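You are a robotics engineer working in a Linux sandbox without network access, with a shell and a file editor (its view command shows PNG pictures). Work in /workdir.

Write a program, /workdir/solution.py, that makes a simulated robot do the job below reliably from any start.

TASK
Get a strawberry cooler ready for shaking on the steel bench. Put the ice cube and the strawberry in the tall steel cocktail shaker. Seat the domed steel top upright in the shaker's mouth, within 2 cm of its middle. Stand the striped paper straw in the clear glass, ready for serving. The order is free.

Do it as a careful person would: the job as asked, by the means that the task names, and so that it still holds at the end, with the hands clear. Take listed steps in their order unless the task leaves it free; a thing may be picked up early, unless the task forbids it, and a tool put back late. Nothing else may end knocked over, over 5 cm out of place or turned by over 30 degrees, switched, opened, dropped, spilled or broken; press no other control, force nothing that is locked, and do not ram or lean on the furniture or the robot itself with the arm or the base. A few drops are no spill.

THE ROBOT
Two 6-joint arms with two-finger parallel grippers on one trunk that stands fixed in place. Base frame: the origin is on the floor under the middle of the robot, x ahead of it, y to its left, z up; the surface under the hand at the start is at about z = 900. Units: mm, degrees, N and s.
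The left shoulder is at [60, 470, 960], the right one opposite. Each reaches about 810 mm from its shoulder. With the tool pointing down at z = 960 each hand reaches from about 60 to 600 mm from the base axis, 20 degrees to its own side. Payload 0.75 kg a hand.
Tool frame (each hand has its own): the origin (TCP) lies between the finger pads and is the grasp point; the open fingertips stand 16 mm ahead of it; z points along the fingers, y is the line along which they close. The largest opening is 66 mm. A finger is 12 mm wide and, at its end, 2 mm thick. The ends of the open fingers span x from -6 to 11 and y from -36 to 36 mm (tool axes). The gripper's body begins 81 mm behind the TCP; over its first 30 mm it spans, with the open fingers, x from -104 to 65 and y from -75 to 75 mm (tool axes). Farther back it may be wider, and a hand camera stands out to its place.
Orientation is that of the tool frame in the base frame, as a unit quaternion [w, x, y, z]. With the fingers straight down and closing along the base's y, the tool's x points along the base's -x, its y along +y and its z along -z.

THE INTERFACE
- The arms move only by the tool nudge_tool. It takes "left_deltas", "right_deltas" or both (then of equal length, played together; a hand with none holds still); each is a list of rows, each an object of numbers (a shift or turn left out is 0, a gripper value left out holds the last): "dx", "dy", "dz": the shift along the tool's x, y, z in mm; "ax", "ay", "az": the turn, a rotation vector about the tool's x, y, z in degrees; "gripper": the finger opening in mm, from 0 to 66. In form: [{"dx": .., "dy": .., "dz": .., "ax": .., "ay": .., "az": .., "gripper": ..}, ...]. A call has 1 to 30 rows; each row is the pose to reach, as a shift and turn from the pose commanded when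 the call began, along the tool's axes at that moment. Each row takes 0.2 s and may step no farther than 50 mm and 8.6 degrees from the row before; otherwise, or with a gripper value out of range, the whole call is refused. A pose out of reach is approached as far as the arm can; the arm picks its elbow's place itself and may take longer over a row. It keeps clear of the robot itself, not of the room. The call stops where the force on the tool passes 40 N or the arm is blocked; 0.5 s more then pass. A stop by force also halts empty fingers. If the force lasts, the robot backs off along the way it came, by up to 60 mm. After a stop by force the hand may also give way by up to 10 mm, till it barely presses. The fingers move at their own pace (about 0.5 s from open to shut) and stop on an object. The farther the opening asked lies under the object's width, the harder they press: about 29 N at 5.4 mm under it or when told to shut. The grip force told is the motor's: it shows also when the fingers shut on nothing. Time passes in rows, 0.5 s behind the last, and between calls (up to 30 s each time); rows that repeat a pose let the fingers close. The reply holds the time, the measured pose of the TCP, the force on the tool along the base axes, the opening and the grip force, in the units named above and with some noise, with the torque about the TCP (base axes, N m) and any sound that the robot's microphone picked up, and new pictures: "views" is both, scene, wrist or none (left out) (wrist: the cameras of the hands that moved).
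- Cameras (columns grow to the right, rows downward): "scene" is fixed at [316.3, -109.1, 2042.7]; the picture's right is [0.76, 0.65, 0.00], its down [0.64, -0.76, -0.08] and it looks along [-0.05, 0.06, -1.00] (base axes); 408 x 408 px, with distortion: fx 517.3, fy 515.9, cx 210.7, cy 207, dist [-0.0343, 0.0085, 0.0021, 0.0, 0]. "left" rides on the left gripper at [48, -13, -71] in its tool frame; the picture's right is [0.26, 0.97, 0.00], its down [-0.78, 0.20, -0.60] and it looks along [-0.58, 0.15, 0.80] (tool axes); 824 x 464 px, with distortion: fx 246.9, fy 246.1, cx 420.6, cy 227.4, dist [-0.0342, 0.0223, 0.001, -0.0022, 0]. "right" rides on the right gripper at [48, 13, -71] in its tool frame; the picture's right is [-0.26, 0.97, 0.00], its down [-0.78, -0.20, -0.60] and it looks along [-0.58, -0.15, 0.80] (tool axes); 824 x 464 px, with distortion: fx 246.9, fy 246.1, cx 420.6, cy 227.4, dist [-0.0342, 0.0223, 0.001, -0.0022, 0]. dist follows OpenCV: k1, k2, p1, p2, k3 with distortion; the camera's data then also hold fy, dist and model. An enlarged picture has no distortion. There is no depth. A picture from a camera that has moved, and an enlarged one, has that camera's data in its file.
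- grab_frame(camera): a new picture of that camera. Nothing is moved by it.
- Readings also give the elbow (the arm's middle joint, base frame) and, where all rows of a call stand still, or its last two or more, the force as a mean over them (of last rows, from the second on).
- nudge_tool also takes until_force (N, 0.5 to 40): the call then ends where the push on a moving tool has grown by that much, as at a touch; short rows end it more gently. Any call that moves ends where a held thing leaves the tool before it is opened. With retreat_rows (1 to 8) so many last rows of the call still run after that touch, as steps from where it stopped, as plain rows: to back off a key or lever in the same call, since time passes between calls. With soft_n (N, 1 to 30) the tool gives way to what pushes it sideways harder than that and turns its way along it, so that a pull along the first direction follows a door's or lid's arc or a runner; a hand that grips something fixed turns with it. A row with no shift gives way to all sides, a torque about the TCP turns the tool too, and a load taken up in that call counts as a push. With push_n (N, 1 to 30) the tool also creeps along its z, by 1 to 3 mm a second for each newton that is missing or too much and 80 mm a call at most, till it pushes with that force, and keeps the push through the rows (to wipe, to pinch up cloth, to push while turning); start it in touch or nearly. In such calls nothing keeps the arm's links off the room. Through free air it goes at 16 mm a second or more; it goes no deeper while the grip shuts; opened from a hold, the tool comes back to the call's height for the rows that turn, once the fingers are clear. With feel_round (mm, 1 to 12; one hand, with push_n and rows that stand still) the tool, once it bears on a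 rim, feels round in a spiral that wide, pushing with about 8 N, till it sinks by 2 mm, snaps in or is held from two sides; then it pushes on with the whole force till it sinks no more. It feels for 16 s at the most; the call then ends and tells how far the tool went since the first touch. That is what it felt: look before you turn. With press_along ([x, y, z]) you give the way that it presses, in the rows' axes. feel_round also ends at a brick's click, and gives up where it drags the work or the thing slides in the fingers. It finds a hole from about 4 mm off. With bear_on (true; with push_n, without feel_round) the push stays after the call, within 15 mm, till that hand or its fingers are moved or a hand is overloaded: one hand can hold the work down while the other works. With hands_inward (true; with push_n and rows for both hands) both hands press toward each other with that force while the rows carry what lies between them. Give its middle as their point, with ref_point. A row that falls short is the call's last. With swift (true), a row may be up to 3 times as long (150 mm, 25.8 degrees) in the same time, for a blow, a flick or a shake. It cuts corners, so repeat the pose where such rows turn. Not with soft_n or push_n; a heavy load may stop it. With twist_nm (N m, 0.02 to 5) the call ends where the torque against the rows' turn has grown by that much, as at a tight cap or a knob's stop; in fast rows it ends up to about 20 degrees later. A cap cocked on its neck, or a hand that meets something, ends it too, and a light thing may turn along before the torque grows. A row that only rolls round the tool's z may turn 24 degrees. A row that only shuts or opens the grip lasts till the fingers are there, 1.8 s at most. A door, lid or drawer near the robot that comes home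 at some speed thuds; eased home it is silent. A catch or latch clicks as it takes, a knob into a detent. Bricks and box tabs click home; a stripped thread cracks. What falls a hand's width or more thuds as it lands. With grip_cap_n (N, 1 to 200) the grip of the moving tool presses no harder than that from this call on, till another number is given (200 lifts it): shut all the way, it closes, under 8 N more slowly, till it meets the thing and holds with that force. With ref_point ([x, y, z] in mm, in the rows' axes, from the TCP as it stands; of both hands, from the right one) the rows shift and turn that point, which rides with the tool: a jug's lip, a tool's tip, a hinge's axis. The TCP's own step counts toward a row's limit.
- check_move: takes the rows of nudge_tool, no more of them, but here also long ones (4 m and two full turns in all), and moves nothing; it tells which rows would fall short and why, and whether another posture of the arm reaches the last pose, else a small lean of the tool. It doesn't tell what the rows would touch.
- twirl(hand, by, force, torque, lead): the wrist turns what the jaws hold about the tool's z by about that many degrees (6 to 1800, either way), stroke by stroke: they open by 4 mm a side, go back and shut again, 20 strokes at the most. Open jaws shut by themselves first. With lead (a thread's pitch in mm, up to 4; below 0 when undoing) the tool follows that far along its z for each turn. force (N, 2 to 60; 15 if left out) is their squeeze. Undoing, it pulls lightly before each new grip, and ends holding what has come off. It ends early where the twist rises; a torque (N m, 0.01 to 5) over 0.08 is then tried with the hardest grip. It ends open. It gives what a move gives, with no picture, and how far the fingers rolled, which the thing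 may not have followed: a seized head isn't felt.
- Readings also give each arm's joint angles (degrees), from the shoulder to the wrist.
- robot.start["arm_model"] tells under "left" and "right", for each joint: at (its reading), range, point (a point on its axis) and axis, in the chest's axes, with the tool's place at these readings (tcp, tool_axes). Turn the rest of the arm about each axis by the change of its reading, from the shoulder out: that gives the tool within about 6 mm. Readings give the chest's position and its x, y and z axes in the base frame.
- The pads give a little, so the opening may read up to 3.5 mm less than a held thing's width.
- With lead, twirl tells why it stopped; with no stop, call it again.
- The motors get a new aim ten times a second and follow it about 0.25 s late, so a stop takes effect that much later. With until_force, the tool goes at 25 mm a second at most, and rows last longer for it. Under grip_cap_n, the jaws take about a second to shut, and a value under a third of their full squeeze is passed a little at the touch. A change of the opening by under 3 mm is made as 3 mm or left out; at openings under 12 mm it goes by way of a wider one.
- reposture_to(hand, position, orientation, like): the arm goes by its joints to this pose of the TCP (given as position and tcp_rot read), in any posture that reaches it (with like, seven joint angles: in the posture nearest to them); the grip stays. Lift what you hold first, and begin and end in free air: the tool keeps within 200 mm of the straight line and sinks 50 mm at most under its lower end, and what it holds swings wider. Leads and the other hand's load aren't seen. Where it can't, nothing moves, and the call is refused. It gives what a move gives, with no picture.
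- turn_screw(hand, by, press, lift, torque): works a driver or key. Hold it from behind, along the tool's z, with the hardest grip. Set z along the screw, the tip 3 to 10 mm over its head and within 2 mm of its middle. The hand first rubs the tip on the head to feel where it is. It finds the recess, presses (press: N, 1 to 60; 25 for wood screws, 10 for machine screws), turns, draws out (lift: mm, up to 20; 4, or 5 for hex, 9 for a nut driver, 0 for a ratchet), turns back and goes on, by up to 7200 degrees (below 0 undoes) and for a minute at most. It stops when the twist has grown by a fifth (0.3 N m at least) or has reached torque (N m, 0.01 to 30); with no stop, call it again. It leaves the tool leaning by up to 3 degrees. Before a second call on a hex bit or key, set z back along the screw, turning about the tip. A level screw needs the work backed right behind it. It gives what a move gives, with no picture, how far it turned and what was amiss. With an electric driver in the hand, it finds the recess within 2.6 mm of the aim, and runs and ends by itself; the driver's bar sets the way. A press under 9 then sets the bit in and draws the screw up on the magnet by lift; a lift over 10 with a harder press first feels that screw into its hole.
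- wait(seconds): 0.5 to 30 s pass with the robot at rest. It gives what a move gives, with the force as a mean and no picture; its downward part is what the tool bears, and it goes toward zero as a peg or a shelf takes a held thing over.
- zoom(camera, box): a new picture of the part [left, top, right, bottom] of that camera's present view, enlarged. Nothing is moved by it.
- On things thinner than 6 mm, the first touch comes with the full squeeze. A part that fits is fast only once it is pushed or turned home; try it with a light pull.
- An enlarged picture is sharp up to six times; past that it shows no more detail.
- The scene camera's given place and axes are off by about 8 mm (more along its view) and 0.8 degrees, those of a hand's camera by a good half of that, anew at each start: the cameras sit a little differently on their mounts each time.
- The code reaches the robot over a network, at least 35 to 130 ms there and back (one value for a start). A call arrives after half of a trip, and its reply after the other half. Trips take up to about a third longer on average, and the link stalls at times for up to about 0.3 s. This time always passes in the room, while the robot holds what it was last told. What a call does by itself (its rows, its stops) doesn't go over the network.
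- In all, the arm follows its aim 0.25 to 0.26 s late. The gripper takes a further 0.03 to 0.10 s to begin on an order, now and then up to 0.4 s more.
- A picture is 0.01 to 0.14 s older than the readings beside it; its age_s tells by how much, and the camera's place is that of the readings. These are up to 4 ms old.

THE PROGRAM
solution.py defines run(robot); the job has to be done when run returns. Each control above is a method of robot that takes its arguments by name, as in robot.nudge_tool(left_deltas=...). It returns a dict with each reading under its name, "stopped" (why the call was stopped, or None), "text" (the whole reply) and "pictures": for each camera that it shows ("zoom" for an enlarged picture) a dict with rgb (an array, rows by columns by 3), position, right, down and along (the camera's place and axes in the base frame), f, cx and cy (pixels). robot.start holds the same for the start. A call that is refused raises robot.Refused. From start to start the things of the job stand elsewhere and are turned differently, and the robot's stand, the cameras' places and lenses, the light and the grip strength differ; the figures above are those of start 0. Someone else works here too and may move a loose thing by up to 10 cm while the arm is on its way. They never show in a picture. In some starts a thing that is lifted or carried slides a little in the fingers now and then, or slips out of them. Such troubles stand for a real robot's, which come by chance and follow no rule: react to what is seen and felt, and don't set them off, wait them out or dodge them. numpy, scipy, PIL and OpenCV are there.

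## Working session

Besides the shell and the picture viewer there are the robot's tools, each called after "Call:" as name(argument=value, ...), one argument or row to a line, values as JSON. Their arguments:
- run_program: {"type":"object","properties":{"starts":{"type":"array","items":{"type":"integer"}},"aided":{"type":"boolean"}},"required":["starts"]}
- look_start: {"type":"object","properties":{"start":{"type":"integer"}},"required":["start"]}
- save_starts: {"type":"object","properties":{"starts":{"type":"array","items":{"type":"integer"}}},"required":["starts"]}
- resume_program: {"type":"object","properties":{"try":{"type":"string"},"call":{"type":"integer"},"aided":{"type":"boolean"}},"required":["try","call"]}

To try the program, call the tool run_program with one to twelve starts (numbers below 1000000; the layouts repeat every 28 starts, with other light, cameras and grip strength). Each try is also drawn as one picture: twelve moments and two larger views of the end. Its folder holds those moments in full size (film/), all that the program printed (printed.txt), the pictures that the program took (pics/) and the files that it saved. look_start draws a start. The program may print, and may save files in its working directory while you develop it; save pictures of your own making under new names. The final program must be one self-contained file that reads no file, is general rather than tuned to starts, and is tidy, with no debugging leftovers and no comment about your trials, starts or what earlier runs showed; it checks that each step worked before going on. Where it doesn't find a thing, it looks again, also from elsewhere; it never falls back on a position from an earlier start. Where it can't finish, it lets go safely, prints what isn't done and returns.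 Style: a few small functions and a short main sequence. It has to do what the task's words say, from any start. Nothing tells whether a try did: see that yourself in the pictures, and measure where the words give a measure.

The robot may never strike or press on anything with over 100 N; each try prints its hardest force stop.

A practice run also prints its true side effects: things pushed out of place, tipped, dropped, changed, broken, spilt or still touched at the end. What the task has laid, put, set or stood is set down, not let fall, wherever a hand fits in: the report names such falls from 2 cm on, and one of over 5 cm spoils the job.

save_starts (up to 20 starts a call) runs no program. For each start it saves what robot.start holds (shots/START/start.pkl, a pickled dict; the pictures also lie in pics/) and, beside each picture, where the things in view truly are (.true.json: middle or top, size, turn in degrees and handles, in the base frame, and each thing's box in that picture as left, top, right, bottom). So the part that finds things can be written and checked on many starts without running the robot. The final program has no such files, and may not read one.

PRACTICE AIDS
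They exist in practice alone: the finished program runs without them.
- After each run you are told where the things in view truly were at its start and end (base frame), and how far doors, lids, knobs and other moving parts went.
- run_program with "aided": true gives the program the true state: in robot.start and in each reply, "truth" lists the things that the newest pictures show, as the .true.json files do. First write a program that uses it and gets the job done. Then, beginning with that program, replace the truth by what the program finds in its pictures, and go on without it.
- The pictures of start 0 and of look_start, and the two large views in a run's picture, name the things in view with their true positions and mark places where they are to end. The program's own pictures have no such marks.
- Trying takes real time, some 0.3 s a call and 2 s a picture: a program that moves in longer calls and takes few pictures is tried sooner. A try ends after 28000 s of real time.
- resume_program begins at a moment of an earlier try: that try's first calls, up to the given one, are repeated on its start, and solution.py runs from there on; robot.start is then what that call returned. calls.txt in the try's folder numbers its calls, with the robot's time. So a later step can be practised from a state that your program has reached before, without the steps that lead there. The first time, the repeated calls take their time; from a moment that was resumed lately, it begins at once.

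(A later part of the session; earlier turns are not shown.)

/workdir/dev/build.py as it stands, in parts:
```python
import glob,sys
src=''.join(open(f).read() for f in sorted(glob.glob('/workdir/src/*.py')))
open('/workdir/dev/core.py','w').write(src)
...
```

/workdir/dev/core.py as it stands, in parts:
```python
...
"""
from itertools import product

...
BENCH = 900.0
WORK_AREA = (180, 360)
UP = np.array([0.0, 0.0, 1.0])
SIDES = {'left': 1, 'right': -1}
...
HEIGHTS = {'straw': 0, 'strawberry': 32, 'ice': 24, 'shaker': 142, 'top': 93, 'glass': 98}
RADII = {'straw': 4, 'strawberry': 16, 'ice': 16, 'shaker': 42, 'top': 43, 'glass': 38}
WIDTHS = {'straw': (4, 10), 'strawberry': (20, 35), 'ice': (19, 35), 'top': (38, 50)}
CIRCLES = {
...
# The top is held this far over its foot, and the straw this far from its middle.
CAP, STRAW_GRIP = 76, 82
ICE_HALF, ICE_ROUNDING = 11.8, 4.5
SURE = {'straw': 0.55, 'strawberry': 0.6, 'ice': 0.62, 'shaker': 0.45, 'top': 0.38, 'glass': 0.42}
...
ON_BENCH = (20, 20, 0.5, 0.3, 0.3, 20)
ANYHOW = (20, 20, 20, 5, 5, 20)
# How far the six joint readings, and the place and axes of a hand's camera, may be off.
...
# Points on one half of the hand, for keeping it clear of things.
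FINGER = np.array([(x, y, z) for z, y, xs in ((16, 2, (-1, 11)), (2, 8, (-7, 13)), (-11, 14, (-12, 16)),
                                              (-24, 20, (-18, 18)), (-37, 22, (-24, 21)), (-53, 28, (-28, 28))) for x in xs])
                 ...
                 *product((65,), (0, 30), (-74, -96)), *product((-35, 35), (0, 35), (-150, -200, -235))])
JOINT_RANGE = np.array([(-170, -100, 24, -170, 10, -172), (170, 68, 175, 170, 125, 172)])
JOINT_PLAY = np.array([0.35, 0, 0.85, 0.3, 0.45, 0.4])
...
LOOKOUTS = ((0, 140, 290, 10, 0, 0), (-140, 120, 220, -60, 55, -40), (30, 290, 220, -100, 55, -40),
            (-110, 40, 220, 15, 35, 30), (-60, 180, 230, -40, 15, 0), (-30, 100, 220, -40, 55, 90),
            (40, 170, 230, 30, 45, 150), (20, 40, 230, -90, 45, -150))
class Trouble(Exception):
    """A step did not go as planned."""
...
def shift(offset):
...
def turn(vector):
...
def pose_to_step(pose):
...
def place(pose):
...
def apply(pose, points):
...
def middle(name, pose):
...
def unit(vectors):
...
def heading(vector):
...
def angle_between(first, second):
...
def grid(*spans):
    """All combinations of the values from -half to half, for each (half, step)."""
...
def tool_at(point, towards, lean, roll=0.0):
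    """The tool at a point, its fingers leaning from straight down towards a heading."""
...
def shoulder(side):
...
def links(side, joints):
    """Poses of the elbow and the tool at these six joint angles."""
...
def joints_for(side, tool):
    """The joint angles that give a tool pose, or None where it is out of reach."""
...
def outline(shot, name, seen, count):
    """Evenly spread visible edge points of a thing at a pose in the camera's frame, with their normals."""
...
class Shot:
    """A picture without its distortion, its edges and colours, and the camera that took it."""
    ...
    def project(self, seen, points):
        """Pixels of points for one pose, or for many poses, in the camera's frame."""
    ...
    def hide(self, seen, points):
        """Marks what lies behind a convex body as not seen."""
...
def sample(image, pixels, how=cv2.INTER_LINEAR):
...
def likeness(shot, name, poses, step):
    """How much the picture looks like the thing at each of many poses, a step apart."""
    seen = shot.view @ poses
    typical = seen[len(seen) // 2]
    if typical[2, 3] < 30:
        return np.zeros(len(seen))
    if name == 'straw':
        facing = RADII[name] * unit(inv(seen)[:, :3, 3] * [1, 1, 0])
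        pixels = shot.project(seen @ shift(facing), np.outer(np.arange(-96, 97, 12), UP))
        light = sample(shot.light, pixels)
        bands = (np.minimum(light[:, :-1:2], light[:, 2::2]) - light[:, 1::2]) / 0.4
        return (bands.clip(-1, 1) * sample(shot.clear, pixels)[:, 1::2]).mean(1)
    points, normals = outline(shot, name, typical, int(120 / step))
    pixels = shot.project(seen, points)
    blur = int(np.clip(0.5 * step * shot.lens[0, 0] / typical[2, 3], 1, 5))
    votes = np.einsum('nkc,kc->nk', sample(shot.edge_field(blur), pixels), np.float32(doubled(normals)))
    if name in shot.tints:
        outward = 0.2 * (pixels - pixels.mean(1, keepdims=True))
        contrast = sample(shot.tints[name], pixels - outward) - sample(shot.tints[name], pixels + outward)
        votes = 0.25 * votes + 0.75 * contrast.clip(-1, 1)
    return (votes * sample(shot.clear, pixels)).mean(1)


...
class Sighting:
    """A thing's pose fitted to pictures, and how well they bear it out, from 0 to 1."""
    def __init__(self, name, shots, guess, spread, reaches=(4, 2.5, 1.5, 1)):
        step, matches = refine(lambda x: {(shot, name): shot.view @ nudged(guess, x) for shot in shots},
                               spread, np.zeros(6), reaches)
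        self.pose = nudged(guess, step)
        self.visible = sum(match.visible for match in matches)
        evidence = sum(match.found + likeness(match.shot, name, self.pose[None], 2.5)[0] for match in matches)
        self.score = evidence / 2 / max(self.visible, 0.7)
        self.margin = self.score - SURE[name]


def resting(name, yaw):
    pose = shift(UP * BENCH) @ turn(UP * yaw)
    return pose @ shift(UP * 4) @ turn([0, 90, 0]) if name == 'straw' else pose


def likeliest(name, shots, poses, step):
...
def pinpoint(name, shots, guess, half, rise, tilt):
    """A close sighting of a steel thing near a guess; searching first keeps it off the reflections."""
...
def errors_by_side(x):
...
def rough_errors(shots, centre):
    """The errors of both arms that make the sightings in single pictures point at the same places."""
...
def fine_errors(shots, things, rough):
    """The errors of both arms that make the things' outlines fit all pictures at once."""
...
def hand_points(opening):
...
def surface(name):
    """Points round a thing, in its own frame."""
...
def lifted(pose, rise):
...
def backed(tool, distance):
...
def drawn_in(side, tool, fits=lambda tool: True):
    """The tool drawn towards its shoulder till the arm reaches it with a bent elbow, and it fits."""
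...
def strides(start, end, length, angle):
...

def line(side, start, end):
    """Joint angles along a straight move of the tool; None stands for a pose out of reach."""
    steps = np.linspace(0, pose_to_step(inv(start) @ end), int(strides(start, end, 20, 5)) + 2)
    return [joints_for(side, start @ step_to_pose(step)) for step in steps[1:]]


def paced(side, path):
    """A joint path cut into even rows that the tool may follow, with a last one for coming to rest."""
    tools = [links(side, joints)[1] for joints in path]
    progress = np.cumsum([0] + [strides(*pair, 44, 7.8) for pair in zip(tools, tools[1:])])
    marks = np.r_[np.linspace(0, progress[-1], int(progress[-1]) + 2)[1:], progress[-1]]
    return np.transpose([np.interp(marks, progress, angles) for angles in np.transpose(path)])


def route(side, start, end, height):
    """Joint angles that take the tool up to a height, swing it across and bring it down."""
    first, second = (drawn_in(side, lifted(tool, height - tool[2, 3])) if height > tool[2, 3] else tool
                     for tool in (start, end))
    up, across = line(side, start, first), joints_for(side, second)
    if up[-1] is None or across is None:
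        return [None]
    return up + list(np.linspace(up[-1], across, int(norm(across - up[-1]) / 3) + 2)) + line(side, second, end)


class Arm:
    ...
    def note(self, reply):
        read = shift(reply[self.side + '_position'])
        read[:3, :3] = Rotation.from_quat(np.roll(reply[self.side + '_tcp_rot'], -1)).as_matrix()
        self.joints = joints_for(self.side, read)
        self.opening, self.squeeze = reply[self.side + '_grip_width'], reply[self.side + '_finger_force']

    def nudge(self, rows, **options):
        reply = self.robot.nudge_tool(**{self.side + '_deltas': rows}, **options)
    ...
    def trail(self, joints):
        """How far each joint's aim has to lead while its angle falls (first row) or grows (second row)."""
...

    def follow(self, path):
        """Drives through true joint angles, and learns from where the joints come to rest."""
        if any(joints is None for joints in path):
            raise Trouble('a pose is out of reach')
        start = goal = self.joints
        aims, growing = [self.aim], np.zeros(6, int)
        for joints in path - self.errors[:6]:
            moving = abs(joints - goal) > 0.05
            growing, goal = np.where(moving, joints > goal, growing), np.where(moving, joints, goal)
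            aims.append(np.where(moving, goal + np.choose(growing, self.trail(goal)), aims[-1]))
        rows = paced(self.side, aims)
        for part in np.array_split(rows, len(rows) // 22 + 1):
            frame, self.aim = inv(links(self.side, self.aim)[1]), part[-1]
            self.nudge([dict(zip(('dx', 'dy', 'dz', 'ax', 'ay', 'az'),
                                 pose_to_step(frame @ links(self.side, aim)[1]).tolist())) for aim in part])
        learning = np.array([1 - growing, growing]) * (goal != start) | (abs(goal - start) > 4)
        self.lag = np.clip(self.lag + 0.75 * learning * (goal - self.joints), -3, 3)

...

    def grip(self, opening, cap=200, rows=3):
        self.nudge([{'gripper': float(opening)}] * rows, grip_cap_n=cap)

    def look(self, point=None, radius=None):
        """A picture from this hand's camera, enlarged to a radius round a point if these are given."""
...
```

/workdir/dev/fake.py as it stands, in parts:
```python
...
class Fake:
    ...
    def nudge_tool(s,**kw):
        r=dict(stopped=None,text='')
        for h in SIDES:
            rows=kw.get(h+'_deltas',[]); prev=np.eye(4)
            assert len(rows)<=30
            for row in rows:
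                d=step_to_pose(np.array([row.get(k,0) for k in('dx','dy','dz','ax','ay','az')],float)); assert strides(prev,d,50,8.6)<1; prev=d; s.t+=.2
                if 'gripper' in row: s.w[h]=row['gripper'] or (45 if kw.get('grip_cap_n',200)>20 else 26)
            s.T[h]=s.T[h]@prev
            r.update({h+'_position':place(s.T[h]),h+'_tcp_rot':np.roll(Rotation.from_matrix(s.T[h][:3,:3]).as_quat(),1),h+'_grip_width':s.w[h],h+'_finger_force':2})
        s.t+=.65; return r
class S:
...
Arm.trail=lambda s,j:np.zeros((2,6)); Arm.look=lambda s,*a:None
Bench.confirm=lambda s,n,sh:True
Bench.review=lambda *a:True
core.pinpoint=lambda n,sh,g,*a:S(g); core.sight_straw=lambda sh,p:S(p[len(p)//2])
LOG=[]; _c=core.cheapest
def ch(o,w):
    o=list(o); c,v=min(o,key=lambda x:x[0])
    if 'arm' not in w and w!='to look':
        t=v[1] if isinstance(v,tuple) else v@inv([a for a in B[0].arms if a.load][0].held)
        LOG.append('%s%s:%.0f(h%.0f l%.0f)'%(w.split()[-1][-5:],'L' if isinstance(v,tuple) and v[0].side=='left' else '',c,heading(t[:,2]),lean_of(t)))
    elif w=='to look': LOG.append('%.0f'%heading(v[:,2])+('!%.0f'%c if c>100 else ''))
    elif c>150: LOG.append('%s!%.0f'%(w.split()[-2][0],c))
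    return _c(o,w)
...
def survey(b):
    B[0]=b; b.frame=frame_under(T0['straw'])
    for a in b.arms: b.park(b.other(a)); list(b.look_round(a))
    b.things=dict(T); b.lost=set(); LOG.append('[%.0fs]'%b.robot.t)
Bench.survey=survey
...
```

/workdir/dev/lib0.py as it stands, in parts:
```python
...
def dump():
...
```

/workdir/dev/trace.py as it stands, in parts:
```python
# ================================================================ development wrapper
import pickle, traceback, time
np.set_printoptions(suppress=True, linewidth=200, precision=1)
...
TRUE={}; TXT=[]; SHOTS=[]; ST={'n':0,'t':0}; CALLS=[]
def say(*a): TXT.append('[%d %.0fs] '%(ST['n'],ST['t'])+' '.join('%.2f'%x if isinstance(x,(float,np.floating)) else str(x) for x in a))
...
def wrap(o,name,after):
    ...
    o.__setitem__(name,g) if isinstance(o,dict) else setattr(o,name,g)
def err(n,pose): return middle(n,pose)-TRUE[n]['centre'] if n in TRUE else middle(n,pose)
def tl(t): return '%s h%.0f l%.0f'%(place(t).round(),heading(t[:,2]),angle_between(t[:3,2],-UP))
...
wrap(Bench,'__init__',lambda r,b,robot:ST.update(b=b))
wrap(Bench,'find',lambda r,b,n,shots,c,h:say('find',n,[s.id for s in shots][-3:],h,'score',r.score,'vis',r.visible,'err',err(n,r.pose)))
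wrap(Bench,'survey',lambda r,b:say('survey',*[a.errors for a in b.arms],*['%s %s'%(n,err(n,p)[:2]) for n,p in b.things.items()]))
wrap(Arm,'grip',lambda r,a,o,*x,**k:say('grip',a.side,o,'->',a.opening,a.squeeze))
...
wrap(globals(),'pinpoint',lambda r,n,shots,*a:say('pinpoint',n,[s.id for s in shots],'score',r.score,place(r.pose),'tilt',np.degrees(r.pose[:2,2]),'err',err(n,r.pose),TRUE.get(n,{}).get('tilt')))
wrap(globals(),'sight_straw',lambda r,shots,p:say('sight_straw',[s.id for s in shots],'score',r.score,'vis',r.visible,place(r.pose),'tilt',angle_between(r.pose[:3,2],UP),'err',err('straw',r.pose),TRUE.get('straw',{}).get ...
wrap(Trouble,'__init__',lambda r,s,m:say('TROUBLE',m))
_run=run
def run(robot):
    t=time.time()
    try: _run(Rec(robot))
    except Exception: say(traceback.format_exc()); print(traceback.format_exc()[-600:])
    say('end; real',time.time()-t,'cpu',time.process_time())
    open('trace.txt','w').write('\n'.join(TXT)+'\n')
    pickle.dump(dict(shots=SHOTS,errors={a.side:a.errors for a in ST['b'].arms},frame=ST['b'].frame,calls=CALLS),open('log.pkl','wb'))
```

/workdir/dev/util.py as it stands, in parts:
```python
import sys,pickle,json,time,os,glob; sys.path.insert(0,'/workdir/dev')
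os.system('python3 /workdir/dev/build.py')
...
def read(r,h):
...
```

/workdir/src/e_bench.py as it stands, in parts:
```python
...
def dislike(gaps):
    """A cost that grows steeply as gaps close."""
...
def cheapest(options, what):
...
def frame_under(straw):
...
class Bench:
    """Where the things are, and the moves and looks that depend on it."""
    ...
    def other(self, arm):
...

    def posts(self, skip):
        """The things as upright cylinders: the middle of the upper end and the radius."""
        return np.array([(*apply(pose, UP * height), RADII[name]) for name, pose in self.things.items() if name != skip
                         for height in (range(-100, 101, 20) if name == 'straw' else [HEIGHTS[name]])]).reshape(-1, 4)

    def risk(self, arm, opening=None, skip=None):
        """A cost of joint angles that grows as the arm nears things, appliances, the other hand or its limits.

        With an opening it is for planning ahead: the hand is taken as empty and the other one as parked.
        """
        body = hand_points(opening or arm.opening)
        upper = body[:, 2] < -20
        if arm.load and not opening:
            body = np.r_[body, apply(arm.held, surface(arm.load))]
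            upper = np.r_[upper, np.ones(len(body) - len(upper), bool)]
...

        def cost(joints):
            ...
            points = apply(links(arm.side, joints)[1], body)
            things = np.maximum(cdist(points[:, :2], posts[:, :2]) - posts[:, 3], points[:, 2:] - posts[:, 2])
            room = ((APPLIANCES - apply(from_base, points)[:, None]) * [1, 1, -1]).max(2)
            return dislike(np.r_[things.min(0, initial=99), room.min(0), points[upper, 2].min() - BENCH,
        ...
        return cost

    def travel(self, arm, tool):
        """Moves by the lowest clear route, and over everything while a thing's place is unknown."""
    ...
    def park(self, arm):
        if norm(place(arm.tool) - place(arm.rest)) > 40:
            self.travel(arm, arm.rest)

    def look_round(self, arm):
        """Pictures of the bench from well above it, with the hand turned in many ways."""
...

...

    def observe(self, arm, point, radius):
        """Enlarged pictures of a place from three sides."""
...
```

```bash
cd /workdir && cp -r src dev/src_025 && python3 - <<'E'
def sub(p,*pairs):
    s=open(p).read()
    for a,b in pairs:
        assert s.count(a)==1,(p,a)
        s=s.replace(a,b)
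    open(p,'w').write(s)
def between(p,a,b,new):
    s=open(p).read(); i=s.index(a); j=s.index(b,i) if b else len(s); open(p,'w').write(s[:i]+new+s[j:])
open('dev/ed.py','w').write('''def sub(p,*pairs):
    s=open(p).read()
    for a,b in pairs:
        assert s.count(a)==1,(p,a,s.count(a))
        s=s.replace(a,b)
    open(p,'w').write(s)
def between(p,a,b,new):
    s=open(p).read(); i=s.index(a); j=s.index(b,i) if b else len(s); open(p,'w').write(s[:i]+new+s[j:])
A,B,C,D,E,F=['/workdir/src/'+n+'.py' for n in ('a_geometry','b_vision','c_calib','d_arm','e_bench','f_steps')]
''')
A,B,C,D,E,F=['/workdir/src/'+n+'.py' for n in ('a_geometry','b_vision','c_calib','d_arm','e_bench','f_steps')]
sub(A,("CAP, STRAW_GRIP = 76, 82","CAP, STRAW_GRIP = 76, 86"),
("WIDTHS = {","""# The things as obstacles: the radius at the upper end, and how much it grows for each millimetre down.
CONES = {'straw': (4, 0), 'strawberry': (7, 0.4), 'ice': (16, 0), 'shaker': (42, -0.085), 'top': (23, 0.27), 'glass': (38, -0.085)}
WIDTHS = {"""),
("(-170, -100, 24, -170, 10, -172)","(-170, -100, 34, -170, 10, -172)"))
between(A,"FINGER = np.array","BODY =","""FINGER = np.linspace([(-1, 2, 16), (11, 2, 16)], [(-27, 31, -53), (25, 31, -53)], 13).reshape(-1, 3)
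""")
between(B,"        pixels = shot.project(seen @ shift(facing)","    points, normals = outline(shot, name, typical","""        pixels = shot.project(seen @ shift(facing), np.outer(np.arange(-120, 121, 12), UP))
        light = sample(shot.light, pixels)
        bands = ((np.minimum(light[:, :-1:2], light[:, 2::2]) - light[:, 1::2]) / 0.4).clip(-1, 1)
        bands *= sample(shot.clear, pixels)[:, 1::2]
        return bands[:, 1:-1].mean(1) - bands[:, [0, -1]].clip(0).mean(1) / 2
""")
between(B,"        self.score = evidence","\n\n\ndef resting","""        self.score = evidence / 2 / max(self.visible, 0.01)
        self.margin = self.score * min(self.visible / 0.7, 1) - SURE[name]""")
between(D,"def paced","def route",'''def paced(side, path):
    """A joint path cut into runs of rows that the tool may follow; each run starts and ends gently."""
    tools = [links(side, joints)[1] for joints in path]
    progress = np.cumsum([0] + [strides(*pair, 46, 8) for pair in zip(tools, tools[1:])])
    cuts = np.linspace(0, progress[-1], int(progress[-1] / 16) + 2)
    for begin, end in zip(cuts, cuts[1:]):
        marks = begin + (end - begin) * np.sin(np.linspace(0, np.pi / 2, int(1.6 * (end - begin)) + 5)[1:]) ** 2
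        yield np.transpose([np.interp(marks, progress, angles) for angles in np.transpose(path)])


''')
between(D,"    def follow","    def grip",'''    def drive(self, aims):
        for rows in paced(self.side, [self.aim, *aims]):
            frame, self.aim = inv(links(self.side, self.aim)[1]), rows[-1]
            self.nudge([dict(zip(('dx', 'dy', 'dz', 'ax', 'ay', 'az'),
                                 pose_to_step(frame @ links(self.side, aim)[1]).tolist())) for aim in rows])

    def follow(self, path, learning=0.7):
        """Drives through true joint angles, and learns from where the joints come to rest."""
        if any(joints is None for joints in path):
            raise Trouble('a pose is out of reach')
        start = goal = turned = self.joints
        aims, growing = [self.aim], np.zeros(6, int)
        for joints in path - self.errors[:6]:
            moving = abs(joints - goal) > 0.04
            turned = np.where(moving & (growing != (joints > goal)), goal, turned)
            growing, goal = np.where(moving, joints > goal, growing), np.where(moving, joints, goal)
            aims.append(np.where(moving, goal + np.choose(growing, self.trail(goal)), aims[-1]))
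        self.drive(aims)
        telling = np.array([1 - growing, growing]) * (goal != start) * (turned == start) | (abs(goal - turned) > 4)
        self.lag = self.lag + telling * np.clip(learning * (goal - self.joints), -0.4, 0.4)

    def move(self, tool, within=np.inf):
        """Moves in a straight line, and corrects till the tool is within some millimetres of its goal."""
        for _ in range(6):
            self.follow(line(self.side, self.tool, tool, 60))
            if norm((place(self.tool) - place(tool)) * [1, 1, 0.6]) < within:
                return

    def press(self, tool):
        """Moves towards a pose that may be blocked; gives the height by which the tool stays over it."""
        self.follow(line(self.side, self.tool, tool, 60), 0)
        return self.tool[2, 3] - tool[2, 3]

    def ease_off(self):
        self.drive([self.joints + self.trail(self.joints).mean(0)])

''')
sub(D,("def line(side, start, end):","def line(side, start, end, spacing=20):"),("int(strides(start, end, 20, 5)) + 2","int(strides(start, end, spacing, spacing / 4)) + 2"),
("        self.opening, self.squeeze = reply[self.side + '_grip_width'], reply[self.side + '_finger_force']\n",
 "        self.opening, self.squeeze = reply[self.side + '_grip_width'], reply[self.side + '_finger_force']\n        self.force = norm(reply[self.side + '_ft_force'])\n"))

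between(E,"    def posts","    def risk",'''    def posts(self, skip):
        """The things as upright cones: the middle of the upper end, the radius there and its growth."""
        return np.array([(*apply(pose, UP * height), *CONES[name]) for name, pose in self.things.items() if name != skip
                         for height in (range(-100, 101, 20) if name == 'straw' else [HEIGHTS[name]])]).reshape(-1, 5)

''')
sub(E,("            things = np.maximum(cdist(points[:, :2], posts[:, :2]) - posts[:, 3], points[:, 2:] - posts[:, 2])\n",
"""            over = points[:, 2:] - posts[:, 2]
            things = np.maximum(cdist(points[:, :2], posts[:, :2]) - posts[:, 3] + posts[:, 4] * over.clip(max=0), over)
"""),("        if norm(place(arm.tool) - place(arm.rest)) > 40:","        if not arm.load and norm(place(arm.tool) - place(arm.rest)) > 40:"))
between(E,"    def look_round","    def observe",'''    def look_round(self):
        """Pictures of the bench from well above it, by each free hand in turn and with the hand turned in many ways."""
        for arm, (x, y, z, towards, lean, roll) in product([arm for arm in self.arms if not arm.load], LOOKOUTS):
            self.park(self.other(arm))
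            sign = SIDES[arm.side]
            tool = drawn_in(arm.side, tool_at(apply(self.frame, [x, sign * y - 70, z]), sign * towards, lean, sign * roll),
                            lambda tool: apply(inv(self.frame) @ tool, hand_points(66))[:, 0].max() < 125)
            if self.risk(arm)(joints_for(arm.side, tool)) < 200:
                self.travel(arm, tool)
                yield arm.look()

    def find(self, name, shots):
        taken = [(place(pose), RADII[other]) for other, pose in self.things.items() if 'straw' != other != name]
        return find(name, shots, self.centre, WORK_AREA, taken=taken)

    def find_frame(self):
        """The straw lies across the edge of the bench, so it tells where the bench is."""
        for shot in chain([Shot(self.robot.start['pictures']['scene'])], self.look_round()):
            straw = find('straw', [shot], [400, 0], (210, 180), ANYHOW)
            if straw.margin > 0:
                return frame_under(straw.pose)
        raise Trouble('the straw was not found')

    def survey(self):
        """Finds the things, and with them the errors of the arms and their cameras."""
        self.frame = self.find_frame()
        shots = list(self.look_round())
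        errors = rough_errors(shots, self.centre)
        self.correct(shots, errors)
        for name in HEIGHTS:
            sighting = find(name, shots, place(self.frame), (60, 60)) if name == 'straw' else self.find(name, shots)
            self.record(name, sighting, -0.15)
        self.correct(shots, fine_errors(shots, self.things, errors))
        for name, pose in list(self.things.items()):
            self.record(name, Sighting(name, shots, pose, ON_BENCH), -0.05)
        if 'straw' in self.things and norm(place(self.things['straw']) - place(self.frame)) < 35:
            self.frame = frame_under(self.things['straw'])
        for shot in shots[-4:]:
            self.review(shot)

    def correct(self, shots, errors):
        for arm in self.arms:
            arm.errors = errors_by_side(errors)[arm.side]
        for shot in shots:
            shot.correct(errors_by_side(errors)[shot.side])

    def record(self, name, sighting, margin=0.0):
        if sighting.margin > margin and sighting.visible > 1.6:
            self.things[name] = sighting.pose
            self.lost.discard(name)
        else:
            self.lose(name)

    def lose(self, name):
        self.things.pop(name, None)
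        self.lost.add(name)

    def locate(self, *names):
        """Looks all over the bench for the things that are lost, and for the named ones if they are missing."""
        self.lost |= set(names) - set(self.things)
        shots = []
        for shot in self.look_round() if self.lost else ():
            shots.append(shot)
            for name in sorted(self.lost):
                self.record(name, self.find(name, shots[-3:]))
            if not self.lost:
                break
        self.lost.clear()
        for name in set(names) - set(self.things):
            raise Trouble(f'the {name} was not found')

    def confirm(self, name, shots):
        """A sighting of a thing where it was; if the pictures show that it has gone, it is lost."""
        sighting = Sighting(name, shots, self.things[name], IN_PLACE, (2.5, 1.5, 1))
        if sighting.visible < 0.35 or sighting.score > 0.6 * SURE[name]:
            return sighting
        return self.lose(name)

    def review(self, shot):
        """Checks all things against a picture, the nearest first, as they may hide each other."""
        for name, pose in sorted(self.things.items(), key=lambda item: norm(place(shot.view @ item[1]))):
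            self.confirm(name, [shot])
            shot.hide(shot.view @ pose, surface(name))

    def close_in(self, arm, name, stops, wary):
        """Takes a hand from stop to stop towards a thing, as long as the pictures show it in its place."""
        planned = place(self.things[name])
        for number, stop in enumerate(stops):
            arm.move(shift(place(self.things[name]) - planned) @ stop, 1.3 + len(stops[number + 1:]) ** 2)
            shot = arm.look()
            sighting = self.confirm(name, [shot])
            if wary and number < 2:
                self.review(shot)
            if self.lost:
                return False
            if sighting.margin > 0:
                self.things[name] = shift((place(sighting.pose) - place(self.things[name])) / 2) @ self.things[name]
        return True

    def approach(self, name, plan, *needed):
        """Brings a hand to a thing by a plan, anew if anything has been moved meanwhile; gives the arm."""
        for attempt in range(5):
            self.locate(name, *needed)
            arm, stops, opening = plan(self, name)
            self.park(self.other(arm))
            self.travel(arm, stops[0])
            if opening:
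                arm.grip(opening)
            if self.close_in(arm, name, stops, attempt < 2):
                return arm
        raise Trouble(f'the {name} did not stay in sight')

''')
sub(A,("from itertools import product","from itertools import chain, product"),("ANYHOW = ","IN_PLACE = (3, 3, 0.5, 0.3, 0.3, 10)\nANYHOW = "))
E
grep -n "def observe" -A12 src/e_bench.py >/dev/null
cat > src/f_steps.py <<'E'


# ---------------------------------------------------------------- planning

def lean_of(tool):
    return angle_between(tool[:3, 2], -UP)


def tilt_of(pose):
    return angle_between(pose[:3, 2], UP)


def mouth_of(bench):
    return place(bench.things['shaker']) * [1, 1, 0] + UP * (BENCH + HEIGHTS['shaker'])


def pinches(point, in_tool, headings, leans):
    """Tool poses that have a place between the fingers at a point."""
    return [tool_at(point, towards, lean) @ shift(-np.array(in_tool)) for towards, lean in product(headings, leans)]


def awkwardness(arm, risk, tools):
    """The worst risk of some tool poses, and a cost for fingers that point across the arm."""
    across = angle_between(tools[0][:3, 2] * [1, 1, 0], (place(tools[0]) - shoulder(arm.side)) * [1, 1, 0])
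    return (across / 25) ** 2 + max(risk(joints_for(arm.side, tool)) for tool in tools)


def grasps(bench, arm, name, tools, opening):
    """For each tool pose, the cost and the stops of getting there along the fingers."""
    risk = bench.risk(arm, opening, name)
    for tool in tools:
        stops = [backed(tool, distance) for distance in (130, 55, 15, 0)]
        yield awkwardness(arm, risk, stops + [backed(tool, 90), lifted(tool, 40)]), (arm, stops, opening)


def releases(bench, arm):
    """The costs and stops of bringing the fingertips down into the shaker's mouth; deeper is better."""
    mouth, risk = mouth_of(bench), bench.risk(arm, 38, 'shaker')
    for depth, lean, towards in product((20, 12, 4), range(10, 61, 5), -SIDES[arm.side] * np.arange(-10, 91, 10)):
        tool, = pinches(mouth + apply(turn(UP * towards), [13, 0, -depth]), TIPS, [towards], [lean])
        points = apply(tool, hand_points(38)) - mouth
        gap = np.hypot(norm(points[:, :2], axis=1) - RADII['shaker'] + 1, points[:, 2].clip(0)).min()
        stops = [backed(lifted(tool, depth + 40), 80), lifted(tool, depth + 40), tool]
        yield awkwardness(arm, risk, stops) + 3 * dislike(2.5 * gap) - depth + lean / 5, (arm, stops, None)


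def plan_release(bench, _):
    return cheapest((option for arm in bench.arms if arm.load for option in releases(bench, arm)), 'into the shaker')


def plan_morsel(bench, name):
    pose, options = bench.things[name], []
    for arm in bench.arms:
        onward = min(cost for cost, _ in releases(bench, arm))
        for skew, lean in product(range(-40, 41, 10), range(10, 51, 5)):
            tools = pinches(place(pose) + UP * 12.5, TIPS, heading(pose[:, 0]) + skew + np.arange(0, 360, 90), [lean])
            extra = onward + (lean / 10 - 2) ** 2 + (name == 'ice') * (skew / 5) ** 4
            options += [(cost + extra, way) for cost, way in grasps(bench, arm, name, tools, 42 if name == 'ice' else 46)]
    return cheapest(options, f'to the {name}')


def plan_top(bench, name):
    options = []
    for arm, lean in product(bench.arms, range(25, 81, 5)):
        seats = pinches(mouth_of(bench) + UP * CAP, PADS, range(-90, 91, 10), [lean])
        onward = min(cost for cost, _ in grasps(bench, arm, name, seats, 66)) + (lean / 10 - 3.5) ** 2
        tools = pinches(apply(bench.things[name], UP * CAP), PADS, range(-120, 121, 10), [lean])
        options += [(cost + onward, way) for cost, way in grasps(bench, arm, name, tools, 66)]
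    return cheapest(options, 'to the top')


def plan_straw(bench, name):
    pose = bench.things[name]
    tools = pinches(apply(pose, UP * -STRAW_GRIP), (4, 0, 5), [heading(pose[:, 2])], [33])
    return cheapest(((cost + 100 * (arm.side == 'right'), way) for arm in bench.arms
                     for cost, way in grasps(bench, arm, name, tools, 30)), 'to the straw')


def plan_setting(bench, arm, spot, attitude, rise):
    """The load's pose at a spot, turned about the vertical as suits the arm there and some way above."""
    poses = shift(spot) @ turn(np.outer(range(0, 360, 10), UP)) @ attitude
    risk = bench.risk(arm, 66)
    return cheapest(((awkwardness(arm, risk, [lifted(pose, up) @ inv(arm.held) for up in (0, rise)]), pose)
                     for pose in poses), f'to set down the {arm.load}')


# ---------------------------------------------------------------- the steps

def holds(arm):
    least, most = WIDTHS[arm.load]
    return least < arm.opening < most and arm.squeeze > 0.4


def check_hold(arm):
    if not holds(arm):
        raise Trouble(f'the {arm.load} is not in the fingers')


def take(bench, arm, name):
    """Notes that the shut fingers have a thing, lifts it a little and checks the hold."""
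    arm.load, arm.held, arm.taken_at = name, inv(arm.tool) @ bench.things.pop(name), arm.tool
    check_hold(arm)
    arm.move(lifted(arm.tool, 40))
    check_hold(arm)


def put_in_shaker(bench, name):
    arm = bench.approach(name, plan_morsel, 'shaker')
    arm.grip(0, 10 if name == 'ice' else 3)
    take(bench, arm, name)
    bench.approach('shaker', plan_release)
    check_hold(arm)
    arm.grip(arm.opening + 8)
    arm.load = None
    arm.move(lifted(arm.tool, 60))
    arm.grip(66)
    peek(bench, arm)


def peek(bench, arm):
    tools = pinches(mouth_of(bench) + UP * 130, CAMERA * [1, SIDES[arm.side], 1], range(-90, 91, 10), range(20, 51, 5))
    risk = bench.risk(arm)
    tool = cheapest(((awkwardness(arm, risk, [tool]), tool) for tool in tools), 'to look')
    bench.travel(arm, tool)
    return arm.look(mouth_of(bench) - UP * 120, 50)


def sight_mouth(bench, watcher, top):
    """A close sighting of the top, which is expected at a pose over the shaker; None if the shaker has gone."""
    shots = bench.observe(watcher, mouth_of(bench) + UP * 18, 85)
    bench.things['shaker'] = pinpoint('shaker', shots, shift(mouth_of(bench) - UP * HEIGHTS['shaker']), 16, 0, 0).pose
    return bench.confirm('shaker', shots) and pinpoint('top', shots, top, 12, 10, 9)


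def line_up(bench, arm):
    """Holds the top upright just over the mouth, as the other hand sees it; gives its pose on the rim."""
    for attempt in range(6):
        bench.locate('shaker')
        seat = plan_setting(bench, arm, mouth_of(bench), np.eye(4), 30)
        bench.travel(arm, lifted(seat, 25) @ inv(arm.held))
        arm.move(lifted(seat, 16) @ inv(arm.held), 2)
        top = sight_mouth(bench, bench.other(arm), arm.tool @ arm.held)
        check_hold(arm)
        if top and top.margin > -0.05:
            arm.held = inv(arm.tool) @ top.pose
            if tilt_of(top.pose) < 3 + attempt / 2:
                return shift(mouth_of(bench) - place(seat)) @ seat
    raise Trouble('the top was not seen upright over the shaker')


def push_in(arm, tool):
    """Lowers the top from a tool pose with it on the rim; it presses only while the top sinks. Gives the depth."""
    arm.move(lifted(tool, 9), 1.5)
    arm.move(lifted(tool, 4), 0.9)
    for aim in range(0, 25, 4):
        depth = aim - arm.press(lifted(tool, -aim))
        if aim >= 8 and (depth < 1.5 or arm.force > 33 or 9 < depth < aim - 5):
            break
    arm.ease_off()
    return depth


def seat_top(bench):
    arm = bench.approach('top', plan_top, 'shaker')
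    arm.grip(0)
    take(bench, arm, 'top')
    for _ in range(8):
        seat = line_up(bench, arm)
        if push_in(arm, seat @ inv(arm.held)) > 6:
            break
        arm.move(lifted(arm.tool, 20))
    else:
        raise Trouble('the top did not go into the mouth')
    arm.grip(66)
    arm.load, bench.things['top'] = None, lifted(seat, -10)
    arm.move(backed(arm.tool, 70))
    top = sight_mouth(bench, bench.other(arm), bench.things['top'])
    if top and top.margin > -0.05:
        bench.things['top'] = top.pose
        if tilt_of(top.pose) < 3.5 and norm(place(top.pose) + UP * 10 - mouth_of(bench)) < 5:
            return
    raise Trouble('the top was not seen seated')


def nip(arm):
    """Shuts the fingers just onto the straw, which a full squeeze would crush."""
    width = 7.9
    for attempt in range(30):
        arm.grip(width, 3)
        if arm.squeeze > 1:
            return
        width = min(width, max(arm.opening - 0.1, 7.5))
        arm.grip(13 + 5 * attempt % 13, 3)
    raise Trouble('the fingers found no hold on the straw')


def sight_straw(shots, poses):
    straw = Sighting('straw', shots, likeliest('straw', shots, poses, 2.5)[1], (5, 5, 5, 5, 5, 5))
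    if straw.margin < -0.1:
        raise Trouble('the straw is not where it should be')
    return straw.pose


def held_straws(arm):
    """The poses of a straw that may have swung and slid in the fingers."""
    swings = turn(grid((24, 1), (24, 1), (0, 1)))[:, None] @ shift(grid((0, 1), (0, 1), (21, 3)) + UP * STRAW_GRIP)
    return arm.tool @ arm.held @ shift(UP * -STRAW_GRIP) @ swings.reshape(-1, 4, 4)


def leaning_straws(glass):
    """The poses of a straw that stands on the floor of the glass and leans on its rim."""
    tips = grid((24, 3), (24, 3), (0, 1)) + UP * 14
    rims = turn(np.outer(range(0, 360, 5), UP))[:, :3, :3] @ [31, 0, HEIGHTS['glass']]
    halfway = unit(unit(rims[:, None] - tips) + UP).reshape(-1, 3)
    return glass @ shift(np.tile(tips, (len(rims), 1))) @ turn(180 * halfway) @ shift(UP * 100)


def hang_over_glass(bench, arm):
    """Holds the straw over the glass, as the other hand sees it; gives its pose on the glass's floor."""
    for _ in range(4):
        bench.locate('glass')
        foot = place(bench.things['glass'])
        stand = plan_setting(bench, arm, foot + UP * 14, turn([0, 195, 0]) @ shift(UP * -100), 115)
        bench.travel(arm, lifted(stand, 115) @ inv(arm.held))
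        shots = bench.observe(bench.other(arm), foot + UP * 145, 140)
        check_hold(arm)
        arm.held = inv(arm.tool) @ sight_straw(shots, held_straws(arm))
        glass = bench.confirm('glass', shots)
        if glass:
            return shift(place(glass.pose) - foot) @ stand
    raise Trouble('the glass did not stay in sight')


def stand_straw(bench):
    arm = bench.approach('straw', plan_straw, 'glass')
    nip(arm)
    take(bench, arm, 'straw')
    stand = hang_over_glass(bench, arm)
    for rise in (105, 20, 0):
        arm.move(lifted(stand, rise) @ inv(arm.held), 2)
    check_hold(arm)
    arm.grip(24, 3)
    arm.load, bench.things['straw'] = None, stand
    arm.move(lifted(arm.tool, 60))
    arm.grip(66)
    shots = bench.observe(bench.other(arm), place(stand), 110)
    bench.things['straw'] = sight_straw(shots, leaning_straws(bench.things['glass']))


def let_go(bench):
    """Sets back whatever a hand still holds, and opens the hands."""
    for arm in bench.arms:
        if arm.load:
            if holds(arm):
                bench.park(bench.other(arm))
                bench.travel(arm, lifted(arm.taken_at, 40))
                arm.move(arm.taken_at, 2)
            arm.grip(min(arm.opening + 20, 66))
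            bench.lose(arm.load)
            arm.load = None
            arm.move(backed(arm.tool, 60))
            arm.grip(66)


def run(robot):
    bench = Bench(robot)
    bench.survey()
    for step in (lambda: put_in_shaker(bench, 'ice'), lambda: put_in_shaker(bench, 'strawberry'), lambda: seat_top(bench), lambda: stand_straw(bench)):
        for _ in range(2):
            try:
                step()
                break
            except Trouble as trouble:
                print(trouble)
                let_go(bench)
    for arm in bench.arms:
        bench.park(arm)
E
python3 - <<'E'
import sys; sys.path.insert(0,'/workdir/dev')
from ed import *
sub(A,("JOINT_RANGE = ","""# Places in the tool frame: between the fingertips, between the pads, and the left hand's camera.
TIPS, PADS, CAMERA = np.array([(4.5, 0, 8), (3, 0, 3), (48, -13, -71)])
JOINT_RANGE = """))
p='/workdir/dev/trace.py'
between(p,"wrap(Bench,'find'","wrap(Bench,'survey'","""wrap(Bench,'find',lambda r,b,n,shots:say('find',n,[s.id for s in shots][-3:],'score',r.score,'vis',r.visible,'err',err(n,r.pose)))
_confirm=Bench.confirm
def _cf(b,n,shots):
    r=Sighting(n,shots,b.things[n],IN_PLACE,(2.5,1.5,1)); x=_confirm(b,n,shots)
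    if not x or sys._getframe(1).f_code.co_name!='review': say('confirm' if x else 'LOST',n,[s.id for s in shots],'score',r.score,'vis',r.visible,'err',err(n,r.pose))
    return x
Bench.confirm=_cf
wrap(Arm,'press',lambda r,a,t:say('press',tl(t),'off',place(a.tool)-place(t),CALLS[-1][2][a.side+'_ft_force'],rel()))
wrap(globals(),'peek',lambda r,b,a:say('peek',r.id))
def rel(): return 'true %s tilts %s %s'%(np.subtract(TRUE['top']['centre'],TRUE['shaker']['centre']),TRUE['top']['tilt'],TRUE['shaker']['tilt']) if 'top' in TRUE and 'shaker' in TRUE else ''
""")
between(p,"wrap(globals(),'sight_straw'","wrap(Trouble","""def _ss(r,shots,p):
    s=Sighting('straw',shots,r,(5,)*6,(1,)); say('sight_straw',[x.id for x in shots],'score',s.score,'vis',s.visible,place(r),'tilt',angle_between(r[:3,2],UP),'err',err('straw',r),TRUE.get('straw',{}).get('tilt'),'from guess',pose_to_step(inv(p[len(p)//2])@r))
wrap(globals(),'sight_straw',_ss)
""")
sub(p,("import pickle, traceback, time","import pickle, traceback, time, sys"),("pickle.dump(dict(shots","pickle.dump(dict(start={k:v for k,v in robot.start.items() if k!='pictures'},shots"),
("def err(n,pose): return middle(n,pose)-TRUE[n]['centre'] if n in TRUE else middle(n,pose)","def err(n,pose): return apply(ST.get('gauge',np.eye(4)),middle(n,pose))-TRUE[n]['centre'] if n in TRUE else middle(n,pose)"),
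("wrap(Bench,'survey',lambda r,b:say(","""def _gauge(r,b):
    ns=[n for n in b.things if n in TRUE]; G=lambda x:shift([x[0],x[1],0])@turn(UP*x[2])
    if len(ns)>2: ST['gauge']=G(least_squares(lambda x:np.ravel([apply(G(x),middle(n,b.things[n]))-TRUE[n]['centre'] for n in ns]),np.zeros(3),loss='cauchy',f_scale=3).x)
wrap(Bench,'survey',_gauge)
wrap(Bench,'survey',lambda r,b:say("""))
p='/workdir/dev/fake.py'
sub(p,("Bench.confirm=lambda s,n,sh:True","Bench.confirm=lambda s,n,sh:S(s.things[n])"),("core.sight_straw=lambda sh,p:S(p[len(p)//2])","core.sight_straw=lambda sh,p:p[len(p)//2]; core.push_in=lambda a,t:(a.move(lifted(t,-10)),10)[1]"),
("    for a in b.arms: b.park(b.other(a)); list(b.look_round(a))\n","    LOG.append('%d shots'%len(list(b.look_round())))\n"),("h+'_finger_force':2}","h+'_finger_force':2,h+'_ft_force':[0,0,0]}"),
("t=v[1] if isinstance","t=v[1][-1] if isinstance"),("heading(t[:,2]),lean_of(t)))","heading(t[:,2]),lean_of(t))+'e%.0f'%joints_for(v[0].side if isinstance(v,tuple) else [a for a in B[0].arms if a.load][0].side,t)[2]+('d%.0f'%(1042-apply(t,TIPS)[2]) if 'shaker' in w else ''))"),
("    elif w=='to look': LOG.append('%.0f'%heading(v[:,2])+('!%.0f'%c if c>100 else ''))","    elif w=='to look':\n        if c>60: LOG.append('look!%.0f'%c)"))
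E
time (python3 dev/fake.py 0 1 3 5 7 9 11 > dev/o1.txt & sleep 1; python3 dev/fake.py 13 15 19 21 23 26 27 > dev/o2.txt; wait); cat dev/o1.txt dev/o2.txt
```

```text
0 16 shots [88s] ice:19(h9 l25)e107 haker:10(h50 l30)e68d4 look!86 berry:10(h63 l15)e116 haker:10(h50 l30)e68d4 look!86 top:1(h20 l40)e142 top:0(h41 l40)e70 strawL:12(h-3 l33)e87 straw:1(h-20 l72)e120 281s
1 16 shots [89s] ice:13(h-5 l20)e126 haker:10(h50 l30)e74d4 berry:10(h61 l20)e109 haker:10(h50 l30)e74d4 top:2(h10 l35)e121 top:0(h45 l35)e68 strawL:12(h-3 l33)e86 straw:1(h-70 l72)e116 269s
3 16 shots [88s] ice:18(h75 l10)e103 haker:8(h50 l30)e73d4 berry:13(h45 l30)e109 haker:8(h50 l30)e73d4 top:1(h40 l35)e123 top:0(h51 l35)e68 strawL:13(h2 l33)e91 straw:1(h-20 l72)e117 270s
5 16 shots [89s] ice:10(h61 l20)e141 haker:9(h40 l30)e72d4 berry:11(h52 l10)e93 haker:9(h40 l30)e72d4 top:1(h50 l35)e128 top:0(h44 l35)e67 strawL:12(h-2 l33)e89 straw:1(h-30 l72)e129 272s
there is no clear way to look
there is no clear way to lookTraceback (most recent call last):
  File "/workdir/dev/fake.py", line 44, in <module>
    try: core.run(r)
         ~~~~~~~~^^^
  File "/workdir/dev/core.py", line 1056, in run
    step()
    ~~~~^^
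  File "/workdir/dev/core.py", line 1053, in <lambda>
    for step in (lambda: put_in_shaker(bench, 'ice'), lambda: put_in_shaker(bench, 'strawberry'), lambda: seat_top(bench), lambda: stand_straw(bench)):
                         ~~~~~~~~~~~~~^^^^^^^^^^^^^^
  File "/workdir/dev/core.py", line 893, in put_in_shaker
    arm = bench.approach(name, plan_morsel, 'shaker')
  File "/workdir/dev/core.py", line 766, in approach
    self.locate(name, *needed)
    ~~~~~~~~~~~^^^^^^^^^^^^^^^
  File "/workdir/dev/core.py", line 728, in locate
    self.record(name, self.find(name, shots[-3:]))
                      ~~~~~~~~~^^^^^^^^^^^^^^^^^^
  File "/workdir/dev/core.py", line 677, in find
    return find(name, shots, self.centre, WORK_AREA, taken=taken)
  File "/workdir/dev/core.py", line 375, in find
    peaks = [likeliest(name, shots, cell @ (shift(spot) @ resting(name, yaw)), 2.5)
             ~~~~~~~~~^^^^^^^^^^^^^^^^^^^^^^^^^^^^^^^^^^^^^^^^^^^^^^^^^^^^^^^^^^^^^
  File "/workdir/dev/core.py", line 367, in likeliest
    votes = sum(likeness(shot, name, poses, step) for shot in shots)
  File "/workdir/dev/core.py", line 367, in <genexpr>
    votes = sum(likeness(shot, name, poses, step) for shot in shots)
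                ~~~~~~~~^^^^^^^^^^^^^^^^^^^^^^^^^
  File "/workdir/dev/core.py", line 282, in likeness
    seen = shot.view @ poses
           ^^^^^^^^^
AttributeError: 'NoneType' object has no attribute 'view'
Traceback (most recent call last):
  File "/workdir/dev/fake.py", line 44, in <module>
    try: core.run(r)
         ~~~~~~~~^^^
  File "/workdir/dev/core.py", line 1056, in run
    step()
    ~~~~^^
  File "/workdir/dev/core.py", line 1053, in <lambda>
    for step in (lambda: put_in_shaker(bench, 'ice'), lambda: put_in_shaker(bench, 'strawberry'), lambda: seat_top(bench), lambda: stand_straw(bench)):
                         ~~~~~~~~~~~~~^^^^^^^^^^^^^^
  File "/workdir/dev/core.py", line 893, in put_in_shaker
    arm = bench.approach(name, plan_morsel, 'shaker')
  File "/workdir/dev/core.py", line 766, in approach
    self.locate(name, *needed)
    ~~~~~~~~~~~^^^^^^^^^^^^^^^
  File "/workdir/dev/core.py", line 728, in locate
    self.record(name, self.find(name, shots[-3:]))
                      ~~~~~~~~~^^^^^^^^^^^^^^^^^^
  File "/workdir/dev/core.py", line 677, in find
    return find(name, shots, self.centre, WORK_AREA, taken=taken)
  File "/workdir/dev/core.py", line 375, in find
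    peaks = [likeliest(name, shots, cell @ (shift(spot) @ resting(name, yaw)), 2.5)
             ~~~~~~~~~^^^^^^^^^^^^^^^^^^^^^^^^^^^^^^^^^^^^^^^^^^^^^^^^^^^^^^^^^^^^^
  File "/workdir/dev/core.py", line 367, in likeliest
    votes = sum(likeness(shot, name, poses, step) for shot in shots)
  File "/workdir/dev/core.py", line 367, in <genexpr>
    votes = sum(likeness(shot, name, poses, step) for shot in shots)
                ~~~~~~~~^^^^^^^^^^^^^^^^^^^^^^^^^
  File "/workdir/dev/core.py", line 282, in likeness
    seen = shot.view @ poses
           ^^^^^^^^^
AttributeError: 'NoneType' object has no attribute 'view'

real	0m37.183s
user	0m40.650s
sys	0m0.124s
```

```bash
cd /workdir && python3 - <<'E'
import sys; sys.path.insert(0,'/workdir/dev')
from ed import *
between(F,"def peek","def sight_mouth",'''def peek(bench):
    scene = Shot(bench.robot.start['pictures']['scene'])
    centre = scene.project(scene.view, [mouth_of(bench)])[0].clip(45, 360)
    return Shot(bench.robot.zoom(camera='scene', box=np.r_[centre - 45, centre + 45].astype(int).tolist())['pictures']['zoom'])


''')
sub(F,("    peek(bench, arm)\n","    bench.park(arm)\n    peek(bench)\n"),("3 * dislike(2.5 * gap)","dislike(3 * gap)"),
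("    arm = bench.approach(name, plan_morsel, 'shaker')\n","    if name == 'ice':\n        bench.park(bench.arms[1])\n        peek(bench)\n    arm = bench.approach(name, plan_morsel, 'shaker')\n"))
sub(A,("between the fingertips, between the pads, and the left hand's camera.\nTIPS, PADS, CAMERA = np.array([(4.5, 0, 8), (3, 0, 3), (48, -13, -71)])","between the fingertips and between the pads.\nTIPS, PADS = (4.5, 0, 8), (3, 0, 3)"))
sub('dev/trace.py',("lambda r,b,a:say('peek'","lambda r,b:say('peek'"))
sub('dev/fake.py',("Bench.review=","core.peek=lambda *a:None\nBench.review="))
E
time (python3 dev/fake.py 0 7 9 11 17 22 25 > dev/o1.txt 2>&1 & sleep 1; python3 dev/fake.py 13 15 19 21 23 26 27 > dev/o2.txt 2>&1; wait); tail -n 9 dev/o1.txt dev/o2.txt
```

```text
==> dev/o1.txt <==
0 16 shots [88s] ice:11(h9 l25)e107 haker:2(h50 l30)e70d12 berry:3(h63 l15)e116 haker:2(h50 l30)e70d12 top:1(h20 l40)e142 top:0(h41 l40)e70 strawL:12(h-3 l33)e87 straw:1(h-20 l72)e120 274s
7 16 shots [86s] ice:26(h44 l20)e100 haker:26(h30 l50)e61d4 berry:27(h55 l20)e79 haker:26(h30 l50)e61d4 top:9(h50 l60)e94 top:0(h34 l60)e64 strawL:8(h-3 l33)e66 straw:1(h-60 l72)e97 269s
9 16 shots [87s] ice:3(h41 l20)e126 haker:2(h40 l30)e67d12 berry:10(h-11 l30)e108 haker:2(h40 l30)e67d12 top:2(h40 l40)e131 top:0(h43 l40)e68 strawL:10(h-6 l33)e87 straw:1(h-60 l72)e111 269s
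11 16 shots [87s] ice:58(h17 l40)e76 haker:25(h50 l45)e53d4 berry:38(h19 l10)e68 haker:25(h50 l45)e53d4 top:9(h60 l60)e131 top:1(h40 l60)e64 strawL:13(h6 l33)e94 straw:1(h-30 l72)e130 279s
17 16 shots [87s] ice:60(h44 l20)e106 haker:22(h50 l45)e54d4 berry:27(h37 l35)e85 haker:22(h50 l45)e54d4 top:9(h0 l60)e114 top:1(h45 l60)e65 strawL:13(h5 l33)e92 straw:1(h-20 l72)e125 278s
22 16 shots [85s] ice:17(h46 l20)e98 haker:15(h30 l45)e57d4 berry:16(h36 l20)e97 haker:15(h30 l45)e57d4 top:8(h40 l55)e97 top:1(h29 l55)e61 strawL:8(h-3 l33)e75 straw:1(h-10 l72)e107 269s
25 16 shots [89s] ice:15(h-10 l30)e85 haker:1(h50 l30)e75d12 berry:5(h37 l30)e111 haker:1(h50 l30)e75d12 top:1(h30 l35)e104 top:0(h49 l35)e68 strawL:14(h6 l33)e100 straw:1(h-60 l72)e139 273s

==> dev/o2.txt <==
13 16 shots [87s] ice:10(h20 l20)e80 haker:6(h40 l35)e60d4 berry:7(h46 l20)e114 haker:6(h40 l35)e60d4 top:4(h10 l45)e112 top:1(h37 l45)e63 strawL:11(h-1 l33)e97 straw:1(h-20 l72)e124 271s
15 16 shots [88s] ice:61(h109 l25)e75 haker:6(h40 l35)e62d4 berry:13(h16 l30)e90 haker:6(h40 l35)e62d4 top:4(h60 l45)e127 top:0(h37 l45)e65 strawL:10(h-3 l33)e88 straw:1(h-20 l72)e119 276s
19 16 shots [86s] ice:2(h25 l25)e120 haker:1(h30 l30)e73d12 berry:6(h14 l30)e105 haker:1(h30 l30)e73d12 top:1(h20 l35)e114 top:0(h34 l35)e66 strawL:9(h-7 l33)e74 straw:1(h-60 l72)e106 268s
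21 16 shots [90s] ice:0(h53 l15)e107 haker:-3(h50 l25)e79d12 berry:-3(h55 l20)e129 haker:-3(h50 l25)e79d12 top:0(h20 l35)e137 top:0(h45 l35)e78 strawL:13(h-1 l33)e85 straw:1(h-30 l72)e126 275s
23 16 shots [87s] ice:40(h7 l20)e99 haker:39(h40 l60)e57d20 berryL:79(h-75 l30)e75 hakerL:68(h-40 l60)e52d20 top:20(h10 l70)e104 top:5(h56 l70)e54 strawL:9(h0 l33)e85 straw:2(h-0 l72)e90 284s
26 16 shots [86s] ice:82(h53 l45)e96 haker:7(h40 l40)e65d4 berry:11(h48 l30)e95 haker:7(h40 l40)e65d4 top:5(h50 l50)e120 top:0(h38 l50)e67 strawL:10(h-6 l33)e81 straw:1(h-20 l72)e103 271s
27 16 shots [89s] ice:3(h11 l20)e122 haker:1(h50 l30)e74d12 berry:2(h60 l20)e101 haker:1(h50 l30)e74d12 top:1(h20 l35)e115 top:0(h47 l35)e67 strawL:13(h1 l33)e88 straw:1(h-60 l72)e130 272s
real	1m0.304s
user	1m58.132s
sys	0m0.170s
```

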